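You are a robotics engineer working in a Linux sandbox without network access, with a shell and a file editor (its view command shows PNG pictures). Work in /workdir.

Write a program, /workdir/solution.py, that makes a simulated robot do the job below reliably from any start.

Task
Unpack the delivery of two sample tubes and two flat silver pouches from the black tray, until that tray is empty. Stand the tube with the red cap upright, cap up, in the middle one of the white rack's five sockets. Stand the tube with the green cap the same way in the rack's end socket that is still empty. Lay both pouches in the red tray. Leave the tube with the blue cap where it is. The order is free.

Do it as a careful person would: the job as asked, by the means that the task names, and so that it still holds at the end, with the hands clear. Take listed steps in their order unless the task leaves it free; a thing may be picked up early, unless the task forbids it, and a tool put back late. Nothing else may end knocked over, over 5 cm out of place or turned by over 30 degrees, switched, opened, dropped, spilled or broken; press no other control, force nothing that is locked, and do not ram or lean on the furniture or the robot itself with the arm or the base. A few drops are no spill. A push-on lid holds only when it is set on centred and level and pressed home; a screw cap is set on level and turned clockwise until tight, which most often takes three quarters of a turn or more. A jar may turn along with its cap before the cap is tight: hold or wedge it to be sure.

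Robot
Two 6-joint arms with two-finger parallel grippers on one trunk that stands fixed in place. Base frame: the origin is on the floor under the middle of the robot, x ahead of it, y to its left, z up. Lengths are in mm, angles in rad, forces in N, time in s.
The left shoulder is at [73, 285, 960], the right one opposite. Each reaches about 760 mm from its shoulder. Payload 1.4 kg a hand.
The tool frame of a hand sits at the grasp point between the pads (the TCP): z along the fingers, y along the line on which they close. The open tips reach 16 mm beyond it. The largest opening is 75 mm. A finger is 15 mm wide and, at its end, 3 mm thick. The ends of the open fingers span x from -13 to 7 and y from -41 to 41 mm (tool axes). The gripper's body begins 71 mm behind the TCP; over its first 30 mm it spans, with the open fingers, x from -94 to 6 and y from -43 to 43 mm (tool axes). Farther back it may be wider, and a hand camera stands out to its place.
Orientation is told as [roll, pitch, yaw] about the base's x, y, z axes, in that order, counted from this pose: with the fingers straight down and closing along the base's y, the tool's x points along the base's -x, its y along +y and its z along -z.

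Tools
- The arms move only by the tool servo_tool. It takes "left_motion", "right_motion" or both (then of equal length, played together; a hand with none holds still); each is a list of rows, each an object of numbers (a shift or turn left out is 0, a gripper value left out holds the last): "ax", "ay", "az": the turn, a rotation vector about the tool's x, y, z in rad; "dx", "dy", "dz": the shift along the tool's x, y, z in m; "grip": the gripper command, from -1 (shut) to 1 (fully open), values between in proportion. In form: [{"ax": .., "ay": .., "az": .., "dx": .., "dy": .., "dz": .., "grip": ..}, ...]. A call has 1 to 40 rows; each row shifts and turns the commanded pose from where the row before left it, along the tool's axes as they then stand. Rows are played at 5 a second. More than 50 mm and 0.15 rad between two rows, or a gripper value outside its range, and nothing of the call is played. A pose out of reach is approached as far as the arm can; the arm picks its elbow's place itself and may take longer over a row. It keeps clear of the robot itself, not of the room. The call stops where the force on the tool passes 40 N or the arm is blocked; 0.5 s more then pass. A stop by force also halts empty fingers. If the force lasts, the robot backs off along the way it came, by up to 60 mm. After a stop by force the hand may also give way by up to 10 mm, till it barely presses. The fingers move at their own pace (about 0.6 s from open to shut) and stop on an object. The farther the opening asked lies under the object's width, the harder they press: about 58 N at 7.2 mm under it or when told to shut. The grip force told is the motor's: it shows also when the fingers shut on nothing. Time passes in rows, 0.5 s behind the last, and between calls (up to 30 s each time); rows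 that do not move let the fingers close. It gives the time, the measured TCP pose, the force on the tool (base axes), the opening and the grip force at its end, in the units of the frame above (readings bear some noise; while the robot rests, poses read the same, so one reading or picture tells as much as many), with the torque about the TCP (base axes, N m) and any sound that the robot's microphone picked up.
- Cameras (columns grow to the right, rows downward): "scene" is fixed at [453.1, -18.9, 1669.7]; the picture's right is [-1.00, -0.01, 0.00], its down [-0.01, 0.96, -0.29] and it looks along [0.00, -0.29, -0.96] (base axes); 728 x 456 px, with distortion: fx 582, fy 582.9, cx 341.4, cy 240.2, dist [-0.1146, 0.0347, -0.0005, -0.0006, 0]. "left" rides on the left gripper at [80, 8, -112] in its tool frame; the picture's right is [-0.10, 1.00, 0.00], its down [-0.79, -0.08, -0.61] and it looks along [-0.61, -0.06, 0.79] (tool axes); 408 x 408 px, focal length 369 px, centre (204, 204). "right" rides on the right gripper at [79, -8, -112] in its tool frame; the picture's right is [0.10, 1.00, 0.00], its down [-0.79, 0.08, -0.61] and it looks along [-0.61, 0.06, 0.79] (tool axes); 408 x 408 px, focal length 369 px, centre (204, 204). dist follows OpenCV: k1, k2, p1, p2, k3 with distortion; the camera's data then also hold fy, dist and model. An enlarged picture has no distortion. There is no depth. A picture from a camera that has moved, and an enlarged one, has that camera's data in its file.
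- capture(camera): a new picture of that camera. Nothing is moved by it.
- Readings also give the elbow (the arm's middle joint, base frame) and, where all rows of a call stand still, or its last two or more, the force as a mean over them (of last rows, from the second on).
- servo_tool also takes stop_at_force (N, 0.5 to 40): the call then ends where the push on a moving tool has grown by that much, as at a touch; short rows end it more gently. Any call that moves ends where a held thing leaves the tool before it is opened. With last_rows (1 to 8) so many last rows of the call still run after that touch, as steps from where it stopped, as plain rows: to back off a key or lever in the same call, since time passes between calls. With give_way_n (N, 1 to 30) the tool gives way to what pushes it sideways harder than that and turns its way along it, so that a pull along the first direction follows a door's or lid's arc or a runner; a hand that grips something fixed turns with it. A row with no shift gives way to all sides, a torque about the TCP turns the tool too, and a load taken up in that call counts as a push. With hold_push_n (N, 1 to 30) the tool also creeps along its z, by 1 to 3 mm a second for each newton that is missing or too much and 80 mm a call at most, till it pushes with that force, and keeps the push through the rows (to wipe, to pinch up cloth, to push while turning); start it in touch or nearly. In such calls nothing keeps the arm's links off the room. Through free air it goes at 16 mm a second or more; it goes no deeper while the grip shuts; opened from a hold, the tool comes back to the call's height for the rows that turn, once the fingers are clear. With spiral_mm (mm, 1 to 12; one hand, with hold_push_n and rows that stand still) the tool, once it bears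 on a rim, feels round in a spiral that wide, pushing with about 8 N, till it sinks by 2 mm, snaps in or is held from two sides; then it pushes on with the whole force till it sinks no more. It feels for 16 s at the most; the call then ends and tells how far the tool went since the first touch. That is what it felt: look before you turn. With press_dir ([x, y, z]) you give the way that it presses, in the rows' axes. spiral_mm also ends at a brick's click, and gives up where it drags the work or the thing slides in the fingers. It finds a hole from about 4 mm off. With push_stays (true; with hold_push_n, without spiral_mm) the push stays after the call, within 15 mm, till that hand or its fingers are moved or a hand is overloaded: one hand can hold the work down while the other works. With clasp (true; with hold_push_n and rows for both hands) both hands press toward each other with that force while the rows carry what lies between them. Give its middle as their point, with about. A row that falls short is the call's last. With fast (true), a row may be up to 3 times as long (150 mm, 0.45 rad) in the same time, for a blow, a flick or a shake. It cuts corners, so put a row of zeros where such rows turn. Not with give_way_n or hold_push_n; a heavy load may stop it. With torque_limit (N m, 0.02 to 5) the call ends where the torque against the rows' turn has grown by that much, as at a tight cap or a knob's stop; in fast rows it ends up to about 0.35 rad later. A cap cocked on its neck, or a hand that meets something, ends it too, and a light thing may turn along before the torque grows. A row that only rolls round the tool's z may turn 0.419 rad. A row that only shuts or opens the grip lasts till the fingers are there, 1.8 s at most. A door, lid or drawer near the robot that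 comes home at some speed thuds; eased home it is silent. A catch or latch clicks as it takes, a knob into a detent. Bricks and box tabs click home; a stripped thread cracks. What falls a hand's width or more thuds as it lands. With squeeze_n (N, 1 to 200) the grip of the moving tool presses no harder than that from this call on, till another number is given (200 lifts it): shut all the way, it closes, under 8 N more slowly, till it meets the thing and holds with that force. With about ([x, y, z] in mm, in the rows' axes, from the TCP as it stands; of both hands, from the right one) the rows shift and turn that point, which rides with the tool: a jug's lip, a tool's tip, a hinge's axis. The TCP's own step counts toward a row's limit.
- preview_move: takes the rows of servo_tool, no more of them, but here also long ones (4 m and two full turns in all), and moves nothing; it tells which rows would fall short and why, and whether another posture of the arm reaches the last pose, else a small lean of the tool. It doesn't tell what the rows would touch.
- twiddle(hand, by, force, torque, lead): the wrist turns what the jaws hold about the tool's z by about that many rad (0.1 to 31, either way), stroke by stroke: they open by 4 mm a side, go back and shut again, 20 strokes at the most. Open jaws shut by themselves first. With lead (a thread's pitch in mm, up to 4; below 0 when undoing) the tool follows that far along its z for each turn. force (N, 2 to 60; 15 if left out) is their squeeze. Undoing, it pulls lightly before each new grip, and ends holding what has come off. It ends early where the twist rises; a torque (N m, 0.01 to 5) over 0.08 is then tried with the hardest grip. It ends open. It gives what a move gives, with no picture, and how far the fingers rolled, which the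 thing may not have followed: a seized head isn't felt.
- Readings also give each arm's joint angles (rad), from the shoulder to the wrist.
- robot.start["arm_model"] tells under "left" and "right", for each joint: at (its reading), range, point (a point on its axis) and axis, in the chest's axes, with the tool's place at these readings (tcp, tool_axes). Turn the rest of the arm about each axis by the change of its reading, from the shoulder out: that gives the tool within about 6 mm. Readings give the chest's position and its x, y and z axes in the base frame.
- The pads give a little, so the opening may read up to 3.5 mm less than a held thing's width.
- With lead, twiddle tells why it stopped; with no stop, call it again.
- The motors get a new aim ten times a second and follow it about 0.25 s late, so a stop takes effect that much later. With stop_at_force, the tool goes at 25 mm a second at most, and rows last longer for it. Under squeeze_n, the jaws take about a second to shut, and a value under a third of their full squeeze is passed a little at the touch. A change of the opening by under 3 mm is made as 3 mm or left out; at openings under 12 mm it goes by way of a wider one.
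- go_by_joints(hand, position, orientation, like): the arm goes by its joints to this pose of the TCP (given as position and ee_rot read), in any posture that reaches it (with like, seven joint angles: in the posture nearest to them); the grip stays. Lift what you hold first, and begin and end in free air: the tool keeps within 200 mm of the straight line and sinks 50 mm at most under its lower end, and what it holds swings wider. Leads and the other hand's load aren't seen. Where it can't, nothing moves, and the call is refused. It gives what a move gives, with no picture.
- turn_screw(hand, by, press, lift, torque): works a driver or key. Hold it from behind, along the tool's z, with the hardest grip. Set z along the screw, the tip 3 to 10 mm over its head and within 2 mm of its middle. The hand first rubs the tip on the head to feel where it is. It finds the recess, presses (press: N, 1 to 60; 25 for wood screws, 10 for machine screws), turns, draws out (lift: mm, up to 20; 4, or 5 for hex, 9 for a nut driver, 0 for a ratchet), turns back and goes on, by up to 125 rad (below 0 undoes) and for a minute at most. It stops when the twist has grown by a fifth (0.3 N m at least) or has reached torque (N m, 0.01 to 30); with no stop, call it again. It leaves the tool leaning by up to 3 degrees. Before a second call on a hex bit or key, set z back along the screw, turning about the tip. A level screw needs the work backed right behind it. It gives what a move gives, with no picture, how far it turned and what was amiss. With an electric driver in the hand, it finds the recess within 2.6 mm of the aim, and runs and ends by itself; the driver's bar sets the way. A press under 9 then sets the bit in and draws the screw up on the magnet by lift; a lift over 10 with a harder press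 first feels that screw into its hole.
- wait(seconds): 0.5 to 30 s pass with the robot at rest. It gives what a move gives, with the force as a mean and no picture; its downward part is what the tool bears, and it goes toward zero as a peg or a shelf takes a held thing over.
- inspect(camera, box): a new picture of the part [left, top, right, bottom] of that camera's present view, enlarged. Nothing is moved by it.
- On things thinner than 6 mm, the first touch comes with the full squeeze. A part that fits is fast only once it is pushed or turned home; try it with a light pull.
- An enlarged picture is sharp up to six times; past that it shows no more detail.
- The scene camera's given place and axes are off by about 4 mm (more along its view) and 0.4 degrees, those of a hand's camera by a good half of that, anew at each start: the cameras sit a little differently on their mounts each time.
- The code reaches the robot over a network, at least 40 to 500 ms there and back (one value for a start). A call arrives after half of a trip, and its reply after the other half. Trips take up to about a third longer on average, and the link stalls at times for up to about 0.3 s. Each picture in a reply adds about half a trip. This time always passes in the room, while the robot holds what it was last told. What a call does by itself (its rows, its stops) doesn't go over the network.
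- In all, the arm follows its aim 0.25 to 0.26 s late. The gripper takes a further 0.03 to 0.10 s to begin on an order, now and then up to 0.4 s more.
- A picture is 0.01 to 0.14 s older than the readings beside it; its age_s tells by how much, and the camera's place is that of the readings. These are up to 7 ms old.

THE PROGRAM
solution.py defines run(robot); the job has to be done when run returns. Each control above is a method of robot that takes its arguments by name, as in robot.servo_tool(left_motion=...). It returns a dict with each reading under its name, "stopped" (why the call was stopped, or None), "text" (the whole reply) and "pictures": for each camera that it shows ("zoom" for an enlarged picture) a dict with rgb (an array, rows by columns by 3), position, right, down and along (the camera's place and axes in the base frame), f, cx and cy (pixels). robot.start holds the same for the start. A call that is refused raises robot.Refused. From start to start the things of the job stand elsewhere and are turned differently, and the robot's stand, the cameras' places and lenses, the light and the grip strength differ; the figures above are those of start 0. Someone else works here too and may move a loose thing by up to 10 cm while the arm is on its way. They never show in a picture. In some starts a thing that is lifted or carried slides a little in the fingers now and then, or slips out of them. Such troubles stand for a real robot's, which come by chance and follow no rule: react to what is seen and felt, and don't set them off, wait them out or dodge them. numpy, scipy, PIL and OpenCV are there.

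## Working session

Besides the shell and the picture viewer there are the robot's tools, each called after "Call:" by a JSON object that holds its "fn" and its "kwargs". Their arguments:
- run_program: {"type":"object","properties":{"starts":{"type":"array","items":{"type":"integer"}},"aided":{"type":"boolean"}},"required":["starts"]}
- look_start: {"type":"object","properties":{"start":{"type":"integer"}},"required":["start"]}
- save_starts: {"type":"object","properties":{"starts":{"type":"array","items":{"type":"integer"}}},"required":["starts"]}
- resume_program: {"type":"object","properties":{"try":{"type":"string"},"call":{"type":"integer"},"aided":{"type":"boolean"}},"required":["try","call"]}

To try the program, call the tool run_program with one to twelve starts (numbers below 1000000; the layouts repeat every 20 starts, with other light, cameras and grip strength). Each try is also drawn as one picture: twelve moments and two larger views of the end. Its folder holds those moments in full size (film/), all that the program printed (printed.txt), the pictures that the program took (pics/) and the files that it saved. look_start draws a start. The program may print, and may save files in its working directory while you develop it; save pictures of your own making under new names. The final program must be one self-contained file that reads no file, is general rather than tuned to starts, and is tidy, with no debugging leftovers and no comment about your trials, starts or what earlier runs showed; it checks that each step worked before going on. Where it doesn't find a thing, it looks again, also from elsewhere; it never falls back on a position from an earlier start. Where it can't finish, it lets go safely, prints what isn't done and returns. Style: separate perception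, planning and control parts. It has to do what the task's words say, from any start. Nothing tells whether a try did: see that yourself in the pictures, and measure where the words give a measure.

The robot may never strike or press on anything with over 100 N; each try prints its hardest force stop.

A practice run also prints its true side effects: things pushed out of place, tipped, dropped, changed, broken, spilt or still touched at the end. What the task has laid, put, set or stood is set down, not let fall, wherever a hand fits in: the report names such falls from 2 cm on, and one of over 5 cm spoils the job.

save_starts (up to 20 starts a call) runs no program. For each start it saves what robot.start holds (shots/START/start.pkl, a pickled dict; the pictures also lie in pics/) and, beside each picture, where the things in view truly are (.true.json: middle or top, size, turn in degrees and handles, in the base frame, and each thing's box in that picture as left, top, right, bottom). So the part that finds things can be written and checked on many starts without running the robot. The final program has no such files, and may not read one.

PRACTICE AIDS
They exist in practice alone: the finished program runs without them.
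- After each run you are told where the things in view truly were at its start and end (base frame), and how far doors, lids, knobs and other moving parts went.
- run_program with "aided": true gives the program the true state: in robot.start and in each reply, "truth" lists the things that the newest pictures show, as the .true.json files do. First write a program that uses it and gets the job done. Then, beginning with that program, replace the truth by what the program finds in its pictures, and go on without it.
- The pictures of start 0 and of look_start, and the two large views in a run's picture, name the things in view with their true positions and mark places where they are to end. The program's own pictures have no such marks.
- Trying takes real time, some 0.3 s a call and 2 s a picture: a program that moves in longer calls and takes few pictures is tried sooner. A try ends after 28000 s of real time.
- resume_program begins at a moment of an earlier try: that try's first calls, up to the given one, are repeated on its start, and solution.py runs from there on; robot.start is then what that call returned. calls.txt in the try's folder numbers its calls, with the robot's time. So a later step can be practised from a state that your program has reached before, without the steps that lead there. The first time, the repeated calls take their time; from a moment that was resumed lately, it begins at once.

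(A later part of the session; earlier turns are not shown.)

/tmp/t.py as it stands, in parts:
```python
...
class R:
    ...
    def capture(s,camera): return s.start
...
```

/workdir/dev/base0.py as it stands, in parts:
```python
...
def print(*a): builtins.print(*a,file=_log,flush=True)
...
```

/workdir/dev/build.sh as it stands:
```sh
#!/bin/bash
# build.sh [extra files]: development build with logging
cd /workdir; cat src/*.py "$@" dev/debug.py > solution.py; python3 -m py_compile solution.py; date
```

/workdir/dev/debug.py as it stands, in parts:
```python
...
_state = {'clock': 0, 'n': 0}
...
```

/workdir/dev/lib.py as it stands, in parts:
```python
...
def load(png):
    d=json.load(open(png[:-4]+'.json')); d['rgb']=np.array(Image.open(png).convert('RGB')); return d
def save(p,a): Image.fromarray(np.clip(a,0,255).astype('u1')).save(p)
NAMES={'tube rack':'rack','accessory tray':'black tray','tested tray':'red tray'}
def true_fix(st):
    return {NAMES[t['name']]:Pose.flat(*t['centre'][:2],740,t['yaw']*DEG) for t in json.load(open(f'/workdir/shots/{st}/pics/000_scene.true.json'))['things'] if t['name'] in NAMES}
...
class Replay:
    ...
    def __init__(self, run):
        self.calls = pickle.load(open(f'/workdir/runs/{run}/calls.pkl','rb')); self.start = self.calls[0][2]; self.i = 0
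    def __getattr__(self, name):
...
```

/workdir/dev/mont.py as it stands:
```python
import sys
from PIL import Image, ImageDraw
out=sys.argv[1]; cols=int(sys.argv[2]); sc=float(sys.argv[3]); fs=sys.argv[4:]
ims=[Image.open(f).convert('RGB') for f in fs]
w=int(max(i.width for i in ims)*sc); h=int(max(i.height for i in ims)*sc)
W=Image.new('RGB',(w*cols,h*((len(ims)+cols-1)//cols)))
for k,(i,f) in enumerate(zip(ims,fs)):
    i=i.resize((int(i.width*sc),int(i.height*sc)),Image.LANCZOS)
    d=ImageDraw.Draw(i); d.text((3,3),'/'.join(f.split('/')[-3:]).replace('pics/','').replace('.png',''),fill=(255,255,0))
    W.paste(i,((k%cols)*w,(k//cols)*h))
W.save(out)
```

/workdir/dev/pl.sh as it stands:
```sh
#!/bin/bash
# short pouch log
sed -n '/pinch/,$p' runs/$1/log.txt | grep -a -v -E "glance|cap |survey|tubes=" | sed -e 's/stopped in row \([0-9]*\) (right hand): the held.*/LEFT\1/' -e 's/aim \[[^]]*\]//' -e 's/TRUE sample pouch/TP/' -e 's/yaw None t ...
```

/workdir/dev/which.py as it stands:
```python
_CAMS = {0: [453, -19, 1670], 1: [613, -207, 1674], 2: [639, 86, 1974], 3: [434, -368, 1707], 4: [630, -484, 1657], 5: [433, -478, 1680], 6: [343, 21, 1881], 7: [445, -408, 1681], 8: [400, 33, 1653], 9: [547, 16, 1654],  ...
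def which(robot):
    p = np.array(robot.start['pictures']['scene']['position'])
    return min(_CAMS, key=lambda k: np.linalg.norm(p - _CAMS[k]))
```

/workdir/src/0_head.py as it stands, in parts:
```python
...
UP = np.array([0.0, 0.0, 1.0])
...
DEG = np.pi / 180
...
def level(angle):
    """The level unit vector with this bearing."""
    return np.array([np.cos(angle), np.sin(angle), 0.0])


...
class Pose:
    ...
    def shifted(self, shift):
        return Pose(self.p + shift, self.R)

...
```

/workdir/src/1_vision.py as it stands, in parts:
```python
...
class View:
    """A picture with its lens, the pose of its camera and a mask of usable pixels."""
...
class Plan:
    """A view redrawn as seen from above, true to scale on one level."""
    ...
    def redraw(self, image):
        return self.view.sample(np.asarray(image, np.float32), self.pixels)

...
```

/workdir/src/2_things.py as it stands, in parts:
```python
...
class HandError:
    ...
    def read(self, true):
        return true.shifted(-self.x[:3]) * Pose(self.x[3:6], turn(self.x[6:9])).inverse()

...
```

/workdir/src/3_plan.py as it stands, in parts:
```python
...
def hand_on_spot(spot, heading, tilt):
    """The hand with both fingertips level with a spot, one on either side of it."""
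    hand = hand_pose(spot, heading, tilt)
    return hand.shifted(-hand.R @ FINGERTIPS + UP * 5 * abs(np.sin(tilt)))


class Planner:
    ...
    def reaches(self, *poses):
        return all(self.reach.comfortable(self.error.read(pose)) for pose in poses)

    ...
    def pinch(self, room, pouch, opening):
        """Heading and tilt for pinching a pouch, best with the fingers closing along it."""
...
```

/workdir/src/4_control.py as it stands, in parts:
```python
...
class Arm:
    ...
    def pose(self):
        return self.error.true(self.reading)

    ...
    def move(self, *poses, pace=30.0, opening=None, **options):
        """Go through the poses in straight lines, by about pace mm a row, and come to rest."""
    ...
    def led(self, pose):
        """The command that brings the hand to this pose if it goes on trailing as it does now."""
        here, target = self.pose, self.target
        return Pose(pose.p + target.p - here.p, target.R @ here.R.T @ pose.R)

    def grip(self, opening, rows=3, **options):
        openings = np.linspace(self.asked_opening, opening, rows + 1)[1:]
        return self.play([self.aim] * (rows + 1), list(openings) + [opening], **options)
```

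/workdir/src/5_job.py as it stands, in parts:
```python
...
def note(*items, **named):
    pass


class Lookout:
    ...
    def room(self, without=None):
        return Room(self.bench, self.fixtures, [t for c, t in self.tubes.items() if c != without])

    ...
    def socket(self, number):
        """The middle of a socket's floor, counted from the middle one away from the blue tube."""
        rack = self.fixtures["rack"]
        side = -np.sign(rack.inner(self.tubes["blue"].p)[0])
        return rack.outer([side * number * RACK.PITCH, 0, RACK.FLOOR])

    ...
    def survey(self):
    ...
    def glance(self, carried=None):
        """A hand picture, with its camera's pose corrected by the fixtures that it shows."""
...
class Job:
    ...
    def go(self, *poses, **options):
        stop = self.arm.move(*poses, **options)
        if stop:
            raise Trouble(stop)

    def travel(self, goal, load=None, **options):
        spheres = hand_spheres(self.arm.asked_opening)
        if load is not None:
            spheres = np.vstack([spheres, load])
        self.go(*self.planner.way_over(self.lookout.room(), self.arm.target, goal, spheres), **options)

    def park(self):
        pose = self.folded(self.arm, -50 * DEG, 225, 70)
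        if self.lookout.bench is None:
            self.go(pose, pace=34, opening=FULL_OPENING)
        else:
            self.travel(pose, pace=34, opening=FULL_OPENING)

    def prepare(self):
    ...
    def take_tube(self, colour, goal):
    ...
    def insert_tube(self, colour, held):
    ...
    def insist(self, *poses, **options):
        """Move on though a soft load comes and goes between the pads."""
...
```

View /tmp/m.png

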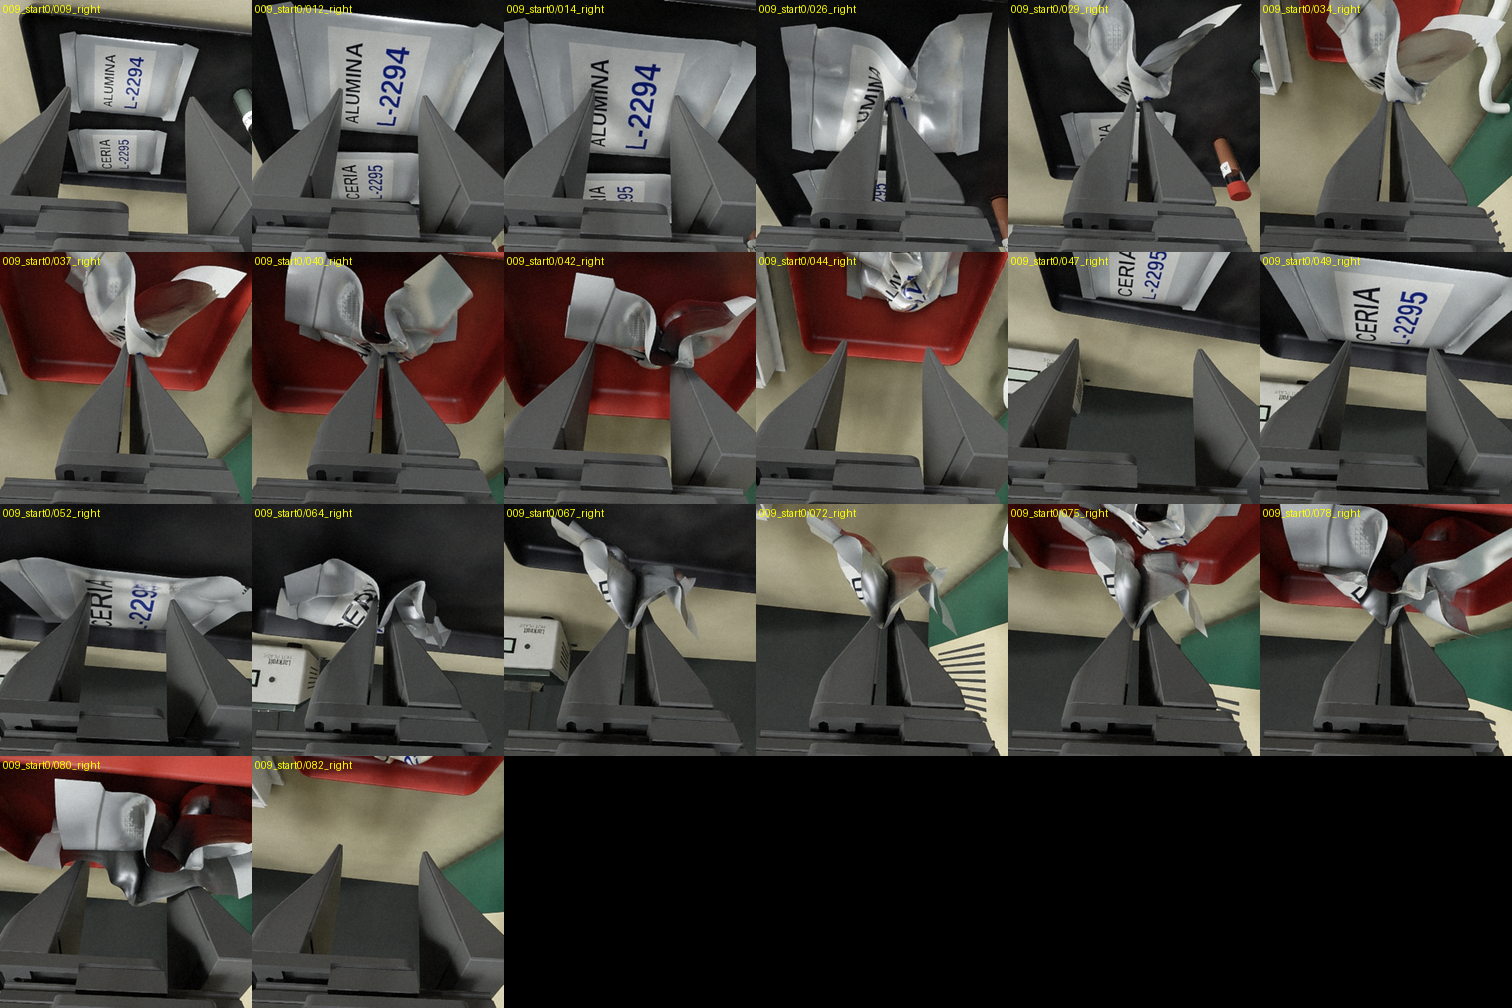

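```bash
cd /workdir && cat > dev/ends.py <<'E'
import sys,glob
exec(open('/workdir/dev/lib.py').read())
ims=[]
for run in sys.argv[1:]:
    f=sorted(glob.glob(f'/workdir/runs/{run}/pics/*_scene.png'))[-1]; v=View(load(f))
    c=pickle.load(open(f'/workdir/runs/{run}/calls.pkl','rb'))
    st=int(run.split('start')[1])%20; b=true_fix(st)['black tray'].p
    pl=Plan(v,750,((b[0]-190,b[1]-170),(b[0]+170,b[1]+500)),1.25)
    im=pl.redraw(np.asarray(load(f)['rgb'],np.float32))[::-1].copy().clip(0,255).astype('u1'); cv2.putText(im,run,(3,14),0,.5,(255,255,0)); ims.append(im)
save('/tmp/m.png',np.hstack(ims))
E
python3 dev/ends.py 009_start{0,1,2,5,6,9}; for s in 1 2 5 6 9; do echo == $s; dev/pl.sh 009_start$s | grep -a -E "pinch|pressed|TP|laid|out of" | awk '{printf "%s | ", $0} END {print ""}' | sed -e 's/size None None//g' -e 's/\.00//g' -e 's/\[[0-9]*s #[0-9]*\]//g' | tr -s ' '; done
```

```text
== 1
 pinch heading=0 tilt=4 | pressed [ 0.4 -1.6 6.5] | TP (476, -503, 755) | TP (462, -499, 822) | mv r 6 off [0.0, 0.0, 0.0] tilt 3.60 F [ 3.8 -2.4 -1.4] w 3.50 g 5.80 out of reach | mv r 19 off [0.0, 0.0, 0.0] tilt 2.66 F [ 7.3 -2.6 0.5] w 3.50 g 5.90 out of reach | TP (464, -481, 873) | TP (538, -106, 795) | laid [ 5.6 5.5 14.5] | TP (541, -106, 776) | TP (536, -104, 778) | TP (532, -106, 779) | pinch heading=6 tilt=28 | pressed [ 4.8 -0.2 5.3] | TP (618, -505, 758) | TP (595, -498, 761) | mv r 6 off [0.0, 0.0, 0.0] tilt 29.91 F [-3.5 2.7 2.5] w 3.10 g 0 out of reach | mv r 20 off [0.0, 0.0, 0.0] tilt 21.47 F [ 3.9 -1. -0.4] w 3.10 g 0.20 out of reach | laid [ 7.1 2.7 18.1] | TP (532, -103, 779) | 
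== 2
 pinch heading=0 tilt=4 | pressed [-1.8 -0. 8.3] | TP (429, -550, 756) | TP (420, -548, 757) | mv r 21 off [0.0, 0.0, 0.0] tilt 10.48 F [-3. -0.9 -1.1] w 2.50 g 0 out of reach | laid [-0.8 0.8 1.9] | pinch heading=6 tilt=24 | pressed [-2.9 -5.2 9.3] | TP (561, -550, 750) | TP (589, -547, 757) | TP (558, -542, 818) | TP (522, -154, 910) | TP (518, -153, 798) | laid [5.4 0.9 5.5] | TP (522, -147, 767) | TP (512, -149, 763) | TP (501, -160, 765) | 
== 5
 pinch heading=-0 tilt=4 | pressed [-0.2 1.8 2.1] | TP (428, -548, 749) | laid [-1.3 2.1 0. ] | pinch heading=6 tilt=22 | pressed [ 0.7 -0.4 5.4] | TP (555, -551, 757) | TP (541, -550, 839) | mv r 6 off [0.0, 0.0, 0.0] tilt 21.08 F [-2. 0.5 -0.5] w 3.40 g 7.60 out of reach | TP (496, -171, 920) | TP (500, -169, 806) | laid [ 5.7 -0.8 4.4] | TP (498, -162, 768) | TP (499, -166, 764) | 
== 6
 pinch heading=0 tilt=4 | pressed [-1.1 -0.2 3.8] | TP (428, -603, 757) | TP (413, -598, 833) | mv r 6 off [0.0, 0.0, 0.0] tilt 3.56 F [12.8 -8.4 0.9] w 3.80 g 9.10 out of reach | TP (454, -177, 924) | TP (459, -184, 803) | laid [ 1.3 -2.9 5.3] | TP (463, -189, 765) | TP (471, -191, 760) | TP (469, -189, 764) | pinch heading=6 tilt=36 | pressed [ 3.2 -1.9 5.1] | TP (560, -604, 753) | TP (543, -600, 755) | laid [ 1. -1.5 -0.7] | TP (466, -190, 760) | 
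== 9
 pinch heading=-0 tilt=4 | pressed [ 1.3 -0.6 6.6] | TP (477, -503, 754) | TP (467, -497, 757) | mv r 6 off [0.0, 0.0, 0.0] tilt 4.14 F [-6.9 2.8 -1.6] w 6.10 g 0.10 out of reach | laid [-0.9 -1.2 -2.2] | pinch heading=6 tilt=32 | pressed [ 1.6 -1.5 2.3] | TP (615, -504, 755) | TP (583, -499, 828) | mv r 6 off [0.0, 0.0, 0.0] tilt 33.93 F [-1.2 1. 1.4] w 6.10 g 3.10 out of reach | TP (452, -97, 904) | TP (449, -93, 797) | laid [3.7 3.4 6.4] | TP (462, -84, 769) | TP (465, -70, 774) | TP (460, -72, 775) | 
```

View /tmp/m.png

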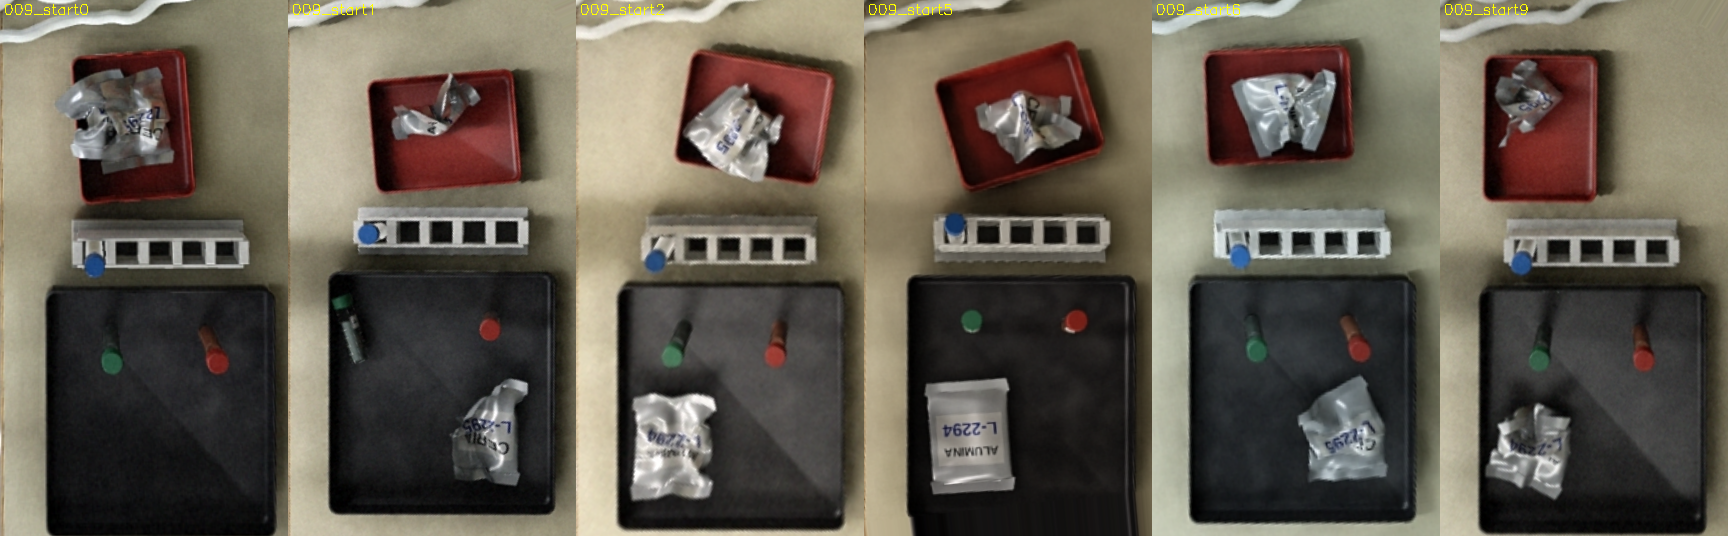

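```bash
cd /workdir && cat > dev/p2.py <<'E'
P = {}
def tubes(job):
    for colour, number in job.SOCKETS.items():
        job.insert_tube(colour, job.take_tube(colour, job.lookout.socket(number)))
def snap(job, tag):
    r = job.robot.capture(camera='right')
    cv2.imwrite(f'x_{_state["n"]:03d}_{tag}.png', np.asarray(r['pictures']['right']['rgb'])[:, :, ::-1])
def touch(job, spot, heading, tilt):
    arm = job.arm
    over = lambda h: hand_on_spot(spot + UP * h, heading, tilt)
    job.travel(over(60), opening=30); job.lookout.glance()
    job.go(over(40), over(8), pace=12); job.go(arm.led(over(-10)), pace=4)
    dz = arm.pose.p[2] - over(0).p[2]; note('touch', dz=dz)
    job.go(over(40), pace=15)
    return dz
def run(robot):
    st = which(robot)
    job = Job(robot); job.prepare(); arm, lk = job.arm, job.lookout
    tubes(job)
    for k, (pouch, _, _) in enumerate(sorted(lk.pouches, key=lambda p: p[0].p[0])):
        heading, tilt = job.planner.pinch(lk.room(), pouch, 75)
        floor = np.r_[pouch.p[:2], lk.bench + 4]
        note('pinch', heading / DEG, tilt / DEG)
        floor[2] += touch(job, floor + [0, 110, 0], heading, tilt)
        mode = {2: [('press', 50), ('centre', 75, 8, 22)], 5: [('centre', 75, 8, 22), ('centre', 75, 6, 18)], 6: [('centre', 60, 7, 16), ('corner', 70, 2, 16)], 10: [('corner', 70, 2, 20), ('edge', 60, 6, 16)]}[st][k]
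        note('mode', mode)
        if mode[0] == 'corner':
            floor = floor + pouch.R @ np.array([-(69 - 20), -(47 - 20), 0]) if pouch.R[1, 0] < 0 else floor + pouch.R @ np.array([69 - 20, 47 - 20, 0])
            heading = heading - 45 * DEG
            tilt = next(t for t in np.arange(4, 45, 2) * DEG if job.planner.reaches(hand_on_spot(floor + UP * 90, heading, t)))
        if mode[0] == 'edge':
            floor = floor + level(heading + np.pi / 2) * (69 + 8 - mode[1] / 2)
        over = lambda h: hand_on_spot(floor + UP * h, heading, tilt)
        height = lambda: arm.pose.p - over(0).p
        job.go(over(60), opening=mode[1]); job.go(over(45), over(14), pace=12); snap(job, 'above')
        if mode[0] == 'press':
            base = arm.led(over(0))
            for h in (14, 11, 8, 6, 4, 2, 0, -4, -8):
                job.insist(base.shifted(UP * h), pace=4); note('pressed', h, height()); snap(job, f'h{height()[2]:.1f}')
            job.insist(over(60)); snap(job, 'off'); continue
        job.insist(arm.led(over(mode[2])), pace=4); note('pressed', height()); snap(job, f'h{height()[2]:.1f}')
        pressing = arm.target
        for w in np.linspace(mode[1], mode[3], 4)[1:]:
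            if arm.grip(w, rows=3, squeeze_n=200): arm.move(pressing); arm.grip(w, rows=1)
            note('closed', height()); snap(job, f'w{w:.0f}')
        job.insist(over(40), pace=8); snap(job, 'up40')
        job.insist(over(100), pace=12); snap(job, 'up100')
        job.insist(over(12), pace=10); snap(job, 'down')
        arm.grip(mode[1], rows=5); job.insist(over(70), pace=15); snap(job, 'off')
    job.park(); job.lookout.survey()
E
dev/build.sh dev/which.py dev/p2.py
```

```text
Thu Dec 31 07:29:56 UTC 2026
```

Call:
{"fn": "run_program", "kwargs": {"starts": [2,5,6,10], "aided": true}}

```text
start 2: the program ran to its end; ended at 140 s after 98 calls; force stops 0; side effects: none; picture: runs/010_start2/film.png
truly, at the start (base frame, mm): suspension tube middle [550.0, -410.0, 786.0], turned 0.0 degrees; tube rack third socket top [490.0, -300.0, 745.0], turned 0.0 degrees; suspension tube middle [430.0, -410.0, 786.0], turned 0.0 degrees; tube rack fifth socket top [570.0, -300.0, 745.0], turned 0.0 degrees; sample pouch middle [425.0, -550.0, 750.0]; tested tray middle [520.0, -143.0, 755.0], turned -10.0 degrees; sample pouch middle [555.0, -550.0, 750.0]; particle sizer power switch middle [435.0, 60.0, 820.0], turned to 7.0 degrees (shut -7.0, open 7.0); suspension tube middle [410.0, -300.0, 787.0], turned 0.0 degrees; waste hose middle [355.0, 66.0, 641.0]; accessory tray middle [490.0, -500.0, 754.0], turned 0.0 degrees; tube rack middle [490.0, -300.0, 760.0], turned 0.0 degrees; supply hose middle [332.0, 175.0, 609.0]; particle sizer bath lid middle [471.0, 188.0, 1197.0], turned to -0.0 degrees (shut 0.0, open 95.0)
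truly, at the end (base frame, mm): suspension tube middle [491.0, -300.0, 787.0], turned 16.0 degrees; tube rack third socket top [490.0, -300.0, 745.0], turned 0.0 degrees; suspension tube middle [572.0, -299.0, 787.0], turned 19.0 degrees; tube rack fifth socket top [570.0, -300.0, 745.0], turned 0.0 degrees; sample pouch middle [425.0, -550.0, 749.0]; tested tray middle [520.0, -143.0, 755.0], turned -10.0 degrees; sample pouch middle [536.0, -559.0, 753.0]; suspension tube middle [410.0, -300.0, 787.0], turned 0.0 degrees; particle sizer power switch middle [435.0, 60.0, 820.0], turned to 7.0 degrees (shut -7.0, open 7.0); accessory tray middle [490.0, -500.0, 754.0], turned 0.0 degrees; particle sizer bath lid middle [471.0, 188.0, 1197.0], turned to -0.0 degrees (shut 0.0, open 95.0); tube rack middle [490.0, -300.0, 760.0], turned 0.0 degrees; waste hose middle [355.0, 66.0, 641.0]; supply hose middle [332.0, 175.0, 609.0]
truly, parts that move: particle sizer power switch turns from -7 (shut) to 7 (open) degrees: 7 at the start, 7 to 7 on the way, 7 at the end; particle sizer bath lid turns from 0 (shut) to 95 (open) degrees: -0 at the start, -0 to -0 on the way, -0 at the end; hot plate heat dial turns from 0 (shut) to 180 (open) degrees: 0 at the start, 0 to 0 on the way, 0 at the end

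start 5: the program ran to its end; ended at 137 s after 95 calls; force stops 0; side effects: none; picture: runs/010_start5/film.png
truly, at the start (base frame, mm): suspension tube middle [550.0, -410.0, 786.0], turned 0.0 degrees; tube rack third socket top [490.0, -300.0, 745.0], turned 0.0 degrees; suspension tube middle [430.0, -410.0, 786.0], turned 0.0 degrees; tube rack fifth socket top [570.0, -300.0, 745.0], turned 0.0 degrees; sample pouch middle [425.0, -550.0, 750.0]; tested tray middle [487.0, -155.0, 755.0], turned -163.0 degrees; sample pouch middle [555.0, -550.0, 750.0]; particle sizer drain key middle [352.0, 105.0, 925.0], slid to -0.0 (shut 0.0, open 3.0); particle sizer power switch middle [435.0, 60.0, 820.0], turned to 7.0 degrees (shut -7.0, open 7.0); suspension tube middle [410.0, -300.0, 787.0], turned 0.0 degrees; accessory tray middle [490.0, -500.0, 754.0], turned 0.0 degrees; tube rack middle [490.0, -300.0, 760.0], turned 0.0 degrees; waste hose middle [355.0, 66.0, 641.0]; supply hose middle [332.0, 175.0, 609.0]
truly, at the end (base frame, mm): suspension tube middle [487.0, -300.0, 787.0], turned 14.0 degrees; tube rack third socket top [490.0, -300.0, 745.0], turned 0.0 degrees; suspension tube middle [571.0, -300.0, 787.0], turned 15.0 degrees; tube rack fifth socket top [570.0, -300.0, 745.0], turned 0.0 degrees; sample pouch middle [424.0, -542.0, 749.0]; tested tray middle [487.0, -155.0, 755.0], turned -163.0 degrees; sample pouch middle [542.0, -543.0, 755.0]; particle sizer drain key middle [352.0, 105.0, 925.0], slid to -0.0 (shut 0.0, open 3.0); particle sizer power switch middle [435.0, 60.0, 820.0], turned to 7.0 degrees (shut -7.0, open 7.0); suspension tube middle [410.0, -300.0, 787.0], turned 0.0 degrees; accessory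 tray middle [490.0, -500.0, 754.0], turned 0.0 degrees; tube rack middle [490.0, -300.0, 760.0], turned 0.0 degrees; waste hose middle [355.0, 66.0, 641.0]; supply hose middle [332.0, 175.0, 609.0]
truly, parts that move: particle sizer drain key slides from 0 (shut) to 3 (open) mm: -0 at the start, -0 to -0 on the way, -0 at the end; particle sizer power switch turns from -7 (shut) to 7 (open) degrees: 7 at the start, 7 to 7 on the way, 7 at the end

start 6: the program ran to its end; ended at 126 s after 94 calls; force stops 0; side effects: none; picture: runs/010_start6/film.png
truly, at the start (base frame, mm): suspension tube middle [550.0, -460.0, 786.0], turned 0.0 degrees; tube rack third socket top [490.0, -350.0, 745.0], turned 0.0 degrees; suspension tube middle [430.0, -460.0, 786.0], turned 0.0 degrees; tube rack fifth socket top [570.0, -350.0, 745.0], turned 0.0 degrees; sample pouch middle [425.0, -600.0, 750.0]; tested tray middle [461.0, -185.0, 755.0], turned -178.0 degrees; sample pouch middle [555.0, -600.0, 750.0]; particle sizer cell door middle [369.0, 372.0, 962.0], turned to -0.0 degrees (shut 0.0, open 100.0); suspension tube middle [410.0, -350.0, 787.0], turned 0.0 degrees; particle sizer run key middle [352.0, 96.0, 925.0], slid to -0.0 (shut 0.0, open 3.0); tube rack middle [490.0, -350.0, 760.0], turned 0.0 degrees; particle sizer bath lid middle [471.0, 138.0, 1197.0], turned to -0.0 degrees (shut 0.0, open 95.0); particle sizer drain key middle [352.0, 55.0, 925.0], slid to -0.0 (shut 0.0, open 3.0); accessory tray middle [490.0, -550.0, 754.0], turned 0.0 degrees; particle sizer power switch middle [435.0, 10.0, 820.0], turned to 7.0 degrees (shut -7.0, open 7.0)
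truly, at the end (base frame, mm): suspension tube middle [493.0, -352.0, 787.0], turned 9.0 degrees; tube rack third socket top [490.0, -350.0, 745.0], turned 0.0 degrees; suspension tube middle [571.0, -349.0, 787.0], turned 17.0 degrees; tube rack fifth socket top [570.0, -350.0, 745.0], turned 0.0 degrees; sample pouch middle [420.0, -602.0, 752.0]; tested tray middle [461.0, -185.0, 755.0], turned -178.0 degrees; sample pouch middle [551.0, -597.0, 750.0]; particle sizer cell door middle [369.0, 372.0, 962.0], turned to -0.0 degrees (shut 0.0, open 100.0); particle sizer run key middle [352.0, 96.0, 925.0], slid to -0.0 (shut 0.0, open 3.0); suspension tube middle [410.0, -350.0, 787.0], turned 0.0 degrees; particle sizer bath lid middle [471.0, 138.0, 1197.0], turned to -0.0 degrees (shut 0.0, open 95.0); particle sizer drain key middle [352.0, 55.0, 925.0], slid to -0.0 (shut 0.0, open 3.0); accessory tray middle [493.0, -549.0, 754.0], turned 0.0 degrees; tube rack middle [490.0, -350.0, 760.0], turned 0.0 degrees; particle sizer power switch middle [435.0, 10.0, 820.0], turned to 7.0 degrees (shut -7.0, open 7.0)
truly, parts that move: particle sizer cell door turns from 0 (shut) to 100 (open) degrees: -0 at the start, -0 to -0 on the way, -0 at the end; particle sizer run key slides from 0 (shut) to 3 (open) mm: -0 at the start, -0 to -0 on the way, -0 at the end; particle sizer bath lid turns from 0 (shut) to 95 (open) degrees: -0 at the start, -0 to -0 on the way, -0 at the end; particle sizer drain key slides from 0 (shut) to 3 (open) mm: -0 at the start, -0 to -0 on the way, -0 at the end; particle sizer power switch turns from -7 (shut) to 7 (open) degrees: 7 at the start, 7 to 7 on the way, 7 at the end

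start 10: the program ran to its end; ended at 143 s after 94 calls; force stops 0; side effects: none; picture: runs/010_start10/film.png
truly, at the start (base frame, mm): suspension tube middle [550.0, -460.0, 786.0], turned 0.0 degrees; tube rack third socket top [490.0, -350.0, 745.0], turned 0.0 degrees; suspension tube middle [430.0, -460.0, 786.0], turned 0.0 degrees; tube rack fifth socket top [570.0, -350.0, 745.0], turned 0.0 degrees; sample pouch middle [425.0, -600.0, 750.0]; tested tray middle [539.0, -194.0, 755.0], turned -8.0 degrees; sample pouch middle [555.0, -600.0, 750.0]; particle sizer cell door middle [369.0, 372.0, 962.0], turned to 0.0 degrees (shut 0.0, open 100.0); suspension tube middle [410.0, -350.0, 787.0], turned 0.0 degrees; tube rack middle [490.0, -350.0, 760.0], turned 0.0 degrees; accessory tray middle [490.0, -550.0, 754.0], turned 0.0 degrees
truly, at the end (base frame, mm): suspension tube middle [491.0, -350.0, 787.0], turned 10.0 degrees; tube rack third socket top [490.0, -350.0, 745.0], turned 0.0 degrees; suspension tube middle [571.0, -350.0, 787.0], turned 17.0 degrees; tube rack fifth socket top [570.0, -350.0, 745.0], turned 0.0 degrees; sample pouch middle [401.0, -567.0, 758.0]; tested tray middle [539.0, -194.0, 755.0], turned -8.0 degrees; sample pouch middle [551.0, -586.0, 752.0]; particle sizer cell door middle [369.0, 372.0, 962.0], turned to 0.0 degrees (shut 0.0, open 100.0); suspension tube middle [410.0, -350.0, 787.0], turned 0.0 degrees; accessory tray middle [491.0, -550.0, 754.0], turned 0.0 degrees; tube rack middle [490.0, -350.0, 760.0], turned 0.0 degrees
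truly, parts that move: particle sizer cell door turns from 0 (shut) to 100 (open) degrees: 0 at the start, 0 to 0 on the way, 0 at the end; hot plate heat dial turns from 0 (shut) to 180 (open) degrees: 0 at the start, 0 to 0 on the way, 0 at the end
```

```bash
cd /workdir && cat > dev/ps.sh <<'E'
#!/bin/bash
for r in "$@"; do echo == $r; python3 - $r <<'P'
import sys,re
L=open(f'/workdir/runs/{sys.argv[1]}/log.txt').read().split('\n'); out=''; last=''; on=False
for l in L:
    b=l.split('] ',1)[-1].strip()
    if b.startswith('pinch'): on=True; out+='\n'
    if not on: continue
    if b.startswith('mv'):
        m=re.search(r'F \[(.*?)\] w (\S+) g (\S+)(.*)',b); last=f'w{float(m[2]):.0f} g{float(m[3]):.1f} Fz{m[1].replace(","," ").split()[-1]}'
        if m[4].strip(): out+=' !'+('LEFT' if 'left the' in m[4] else m[4].strip()[:40])
    elif b.startswith(('closed','pressed','laid')): out+=' | '+b+' '+last
    elif b.startswith('TRUE'): out+=' | '+re.sub(r'TRUE (\w+ )?(\w+) (\(.*?\)).*',r'T\2\3',b).replace('.00','')
    elif b.startswith(('pinch','touch','mode','TROUBLE','lay')): out+=' | '+b
print(re.sub(' +',' ',out))
P
done
E
chmod +x dev/ps.sh; dev/ps.sh 010_start{2,5,6,10}; grep -a -h -E "\] (high|over|in|down) " runs/010_start*/log.txt | cut -d']' -f2- | tr -d '\n' | sed 's/ high/\n high/g'; python3 dev/mont.py /tmp/m.png 7 0.55 runs/010_start2/x_*
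```

```text
== 010_start2

 | pinch 0.00 4.00 | touch dz=3.45 | mode (press, 50) | pressed 14 [-0.4 1.3 10.8] w50 g0.0 Fz-1. | pressed 11 [-0.9 0.9 8.5] w50 g0.1 Fz1.1 | pressed 8 [-0.7 1.2 6.2] w50 g0.0 Fz1.1 | pressed 6 [-0.8 0.7 5.4] w50 g0.0 Fz2.5 | pressed 4 [-0.7 0.9 5.3] w50 g0.0 Fz3.4 | pressed 2 [-0.7 0.8 5.1] w50 g0.1 Fz3.8 | pressed 0 [-0.6 0.9 5. ] w50 g0.1 Fz3.6 | pressed -4 [-0.6 0.7 4.2] w50 g0.1 Fz7.4 | pressed -8 [-0.1 0.3 3.8] w50 g0.1 Fz6.3
 | pinch 6.00 22.00 | touch dz=2.86 | mode (centre, 75, 8, 22) | pressed [-0.8 0.4 6.6] w75 g0.1 Fz2.7 | closed [-0.8 0.6 5.6] w57 g0.2 Fz0.6 | Tpouch(554, -549, 753) | closed [-0.8 0.5 5.6] w38 g1.2 Fz2.4 | closed [-0.7 0.4 5.8] w22 g0.2 Fz1.9 | Tpouch(554, -551, 756) | Tpouch(551, -548, 765) | Tpouch(534, -544, 755) | Tpouch(536, -559, 753)
== 010_start5

 | pinch -0.00 4.00 | touch dz=0.17 | mode (centre, 75, 8, 22) | pressed [ 0.4 -0.5 9.3] w75 g0.1 Fz2. | closed [-2.4 1.6 5.1] w58 g0.0 Fz1.1 | closed [-2.5 1.5 4.7] w39 g0.1 Fz1. | Tpouch(424, -545, 750) | closed [-2. 1.5 4.9] w22 g0.0 Fz1. | Tpouch(424, -542, 750)
 | pinch 6.00 22.00 | touch dz=0.51 | mode (centre, 75, 6, 18) | pressed [-0.1 0. 5.9] w74 g0.1 Fz1.8 | closed [0.9 0. 5.2] w55 g0.4 Fz1.4 | closed [ 1.3 -0.6 4.9] w37 g0.5 Fz1.5 | Tpouch(553, -547, 755) | closed [ 2.7 -0.6 6.4] w18 g1.0 Fz1.4 | Tpouch(542, -543, 756)
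== 010_start6

 | pinch 0.00 4.00 | touch dz=0.04 | mode (centre, 60, 7, 16) | pressed [ 0.2 -0.6 6.2] w60 g0.0 Fz1.4 | closed [-0.1 1.1 4.4] w46 g0.0 Fz1.1 | Tpouch(426, -603, 750) | closed [-0.4 0.8 4.4] w31 g0.3 Fz2.7 | Tpouch(427, -608, 750) | closed [-0.5 0.8 4.4] w16 g1.2 Fz2.2 | Tpouch(425, -606, 753) | Tpouch(419, -602, 753)
 | pinch 6.00 34.00 | touch dz=-1.24 | mode (corner, 70, 2, 16) | pressed [ 1.1 -0.1 4.2] w70 g0.1 Fz2.9 | closed [ 0.6 -0.8 3.8] w52 g0.0 Fz2.1 | closed [ 1.3 -2.1 3.4] w34 g0.0 Fz1.6 | closed [ 4.7 -2.5 3.7] w16 g0.1 Fz1.4 | Ttray(493, -549, 754) | Tpouch(551, -597, 750)
== 010_start10

 | pinch -0.00 4.00 | touch dz=-1.70 | mode (corner, 70, 2, 20) | pressed [ 0.7 -0.5 2.1] w70 g0.0 Fz1.9 | closed [ 0.6 -0.7 1.9] w53 g0.1 Fz1.8 | closed [ 1.4 -1.3 2.2] w35 g0.4 Fz2.2 | closed [ 0. -0.9 2.3] w20 g0.8 Fz2.4 | Tpouch(425, -591, 754) | Tpouch(424, -589, 763) | Tpouch(399, -582, 763) | Tpouch(398, -583, 759) | Tpouch(401, -567, 758)
 | pinch 6.00 34.00 | touch dz=-1.49 | mode (edge, 60, 6, 16) | pressed [0. 0.6 4.6] w60 g0.1 Fz2.1 | closed [-0.7 1.1 3.3] w46 g0.4 Fz1.5 | closed [0. 0.7 3.5] w29 g0.1 Fz1.0 | Tpouch(554, -595, 751) | closed [0. 0.5 4. ] w14 g0.7 Fz1.3 | Tpouch(554, -589, 753) | Tpouch(551, -586, 752)

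 high [ 2.2 -0.7 14.8] over [ 0.6 -0.4  4.1] in [ -2.2   0.6 -15.3] down [  2.   -0.5 -34.8]
 high [ 1.5  0.1 13.9] over [-0.6  0.1  3.5] in [  0.5  -0.3 -14.6] down [  1.1  -0.8 -34.4]
 high [ 0.4 -0.7 11.6] over [ 0.7 -0.3  6. ] in [  0.7   0.2 -14.1] down [  1.3  -0.  -33.7]
 high [ 2.2  0.3 13.7] over [-0.1 -0.   4.1] in [  0.7  -0.1 -13.3] down [  0.5  -0.2 -35.9]
 high [ 1.7 -2.6 13.6] over [-1.5 -0.8  3. ] in [  1.8  -0.2 -10.6] down [  1.   -0.  -35.5]
 high [ 2.5 -0.1 12.1] over [-0.  -0.2  5.3] in [  1.   -0.5 -13.6] down [ -3.1   0.  -36. ]
 high [ 0.7 -0.2 13. ] over [-0.5 -0.1  4.7] in [  2.2   0.  -13.5] down [ -0.1   0.3 -35.6]
 high [ 1.5  1.7 12. ] over [0.5 0.4 6.6] in [ -2.9   1.  -16.9] down [  2.1  -1.4 -34.8]
```

View /tmp/m.png

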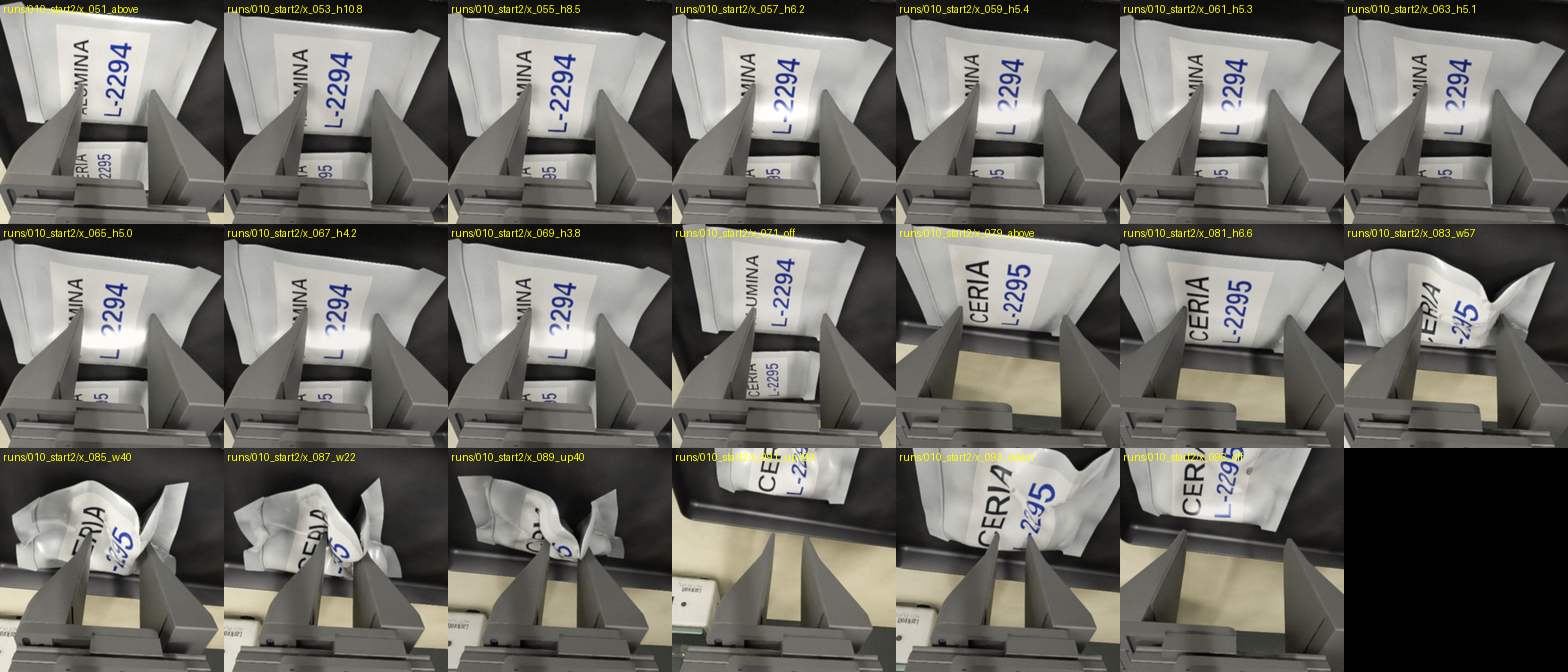

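```bash
cd /workdir && python3 dev/mont.py /tmp/m.png 8 0.5 $(ls runs/010_start10/x_* | sed -n '2,9p;11,18p') $(ls runs/010_start6/x_* | sed -n '2,9p;11,18p') $(ls runs/010_start5/x_* | sed -n '11,18p')
```

```text
(no output)
```

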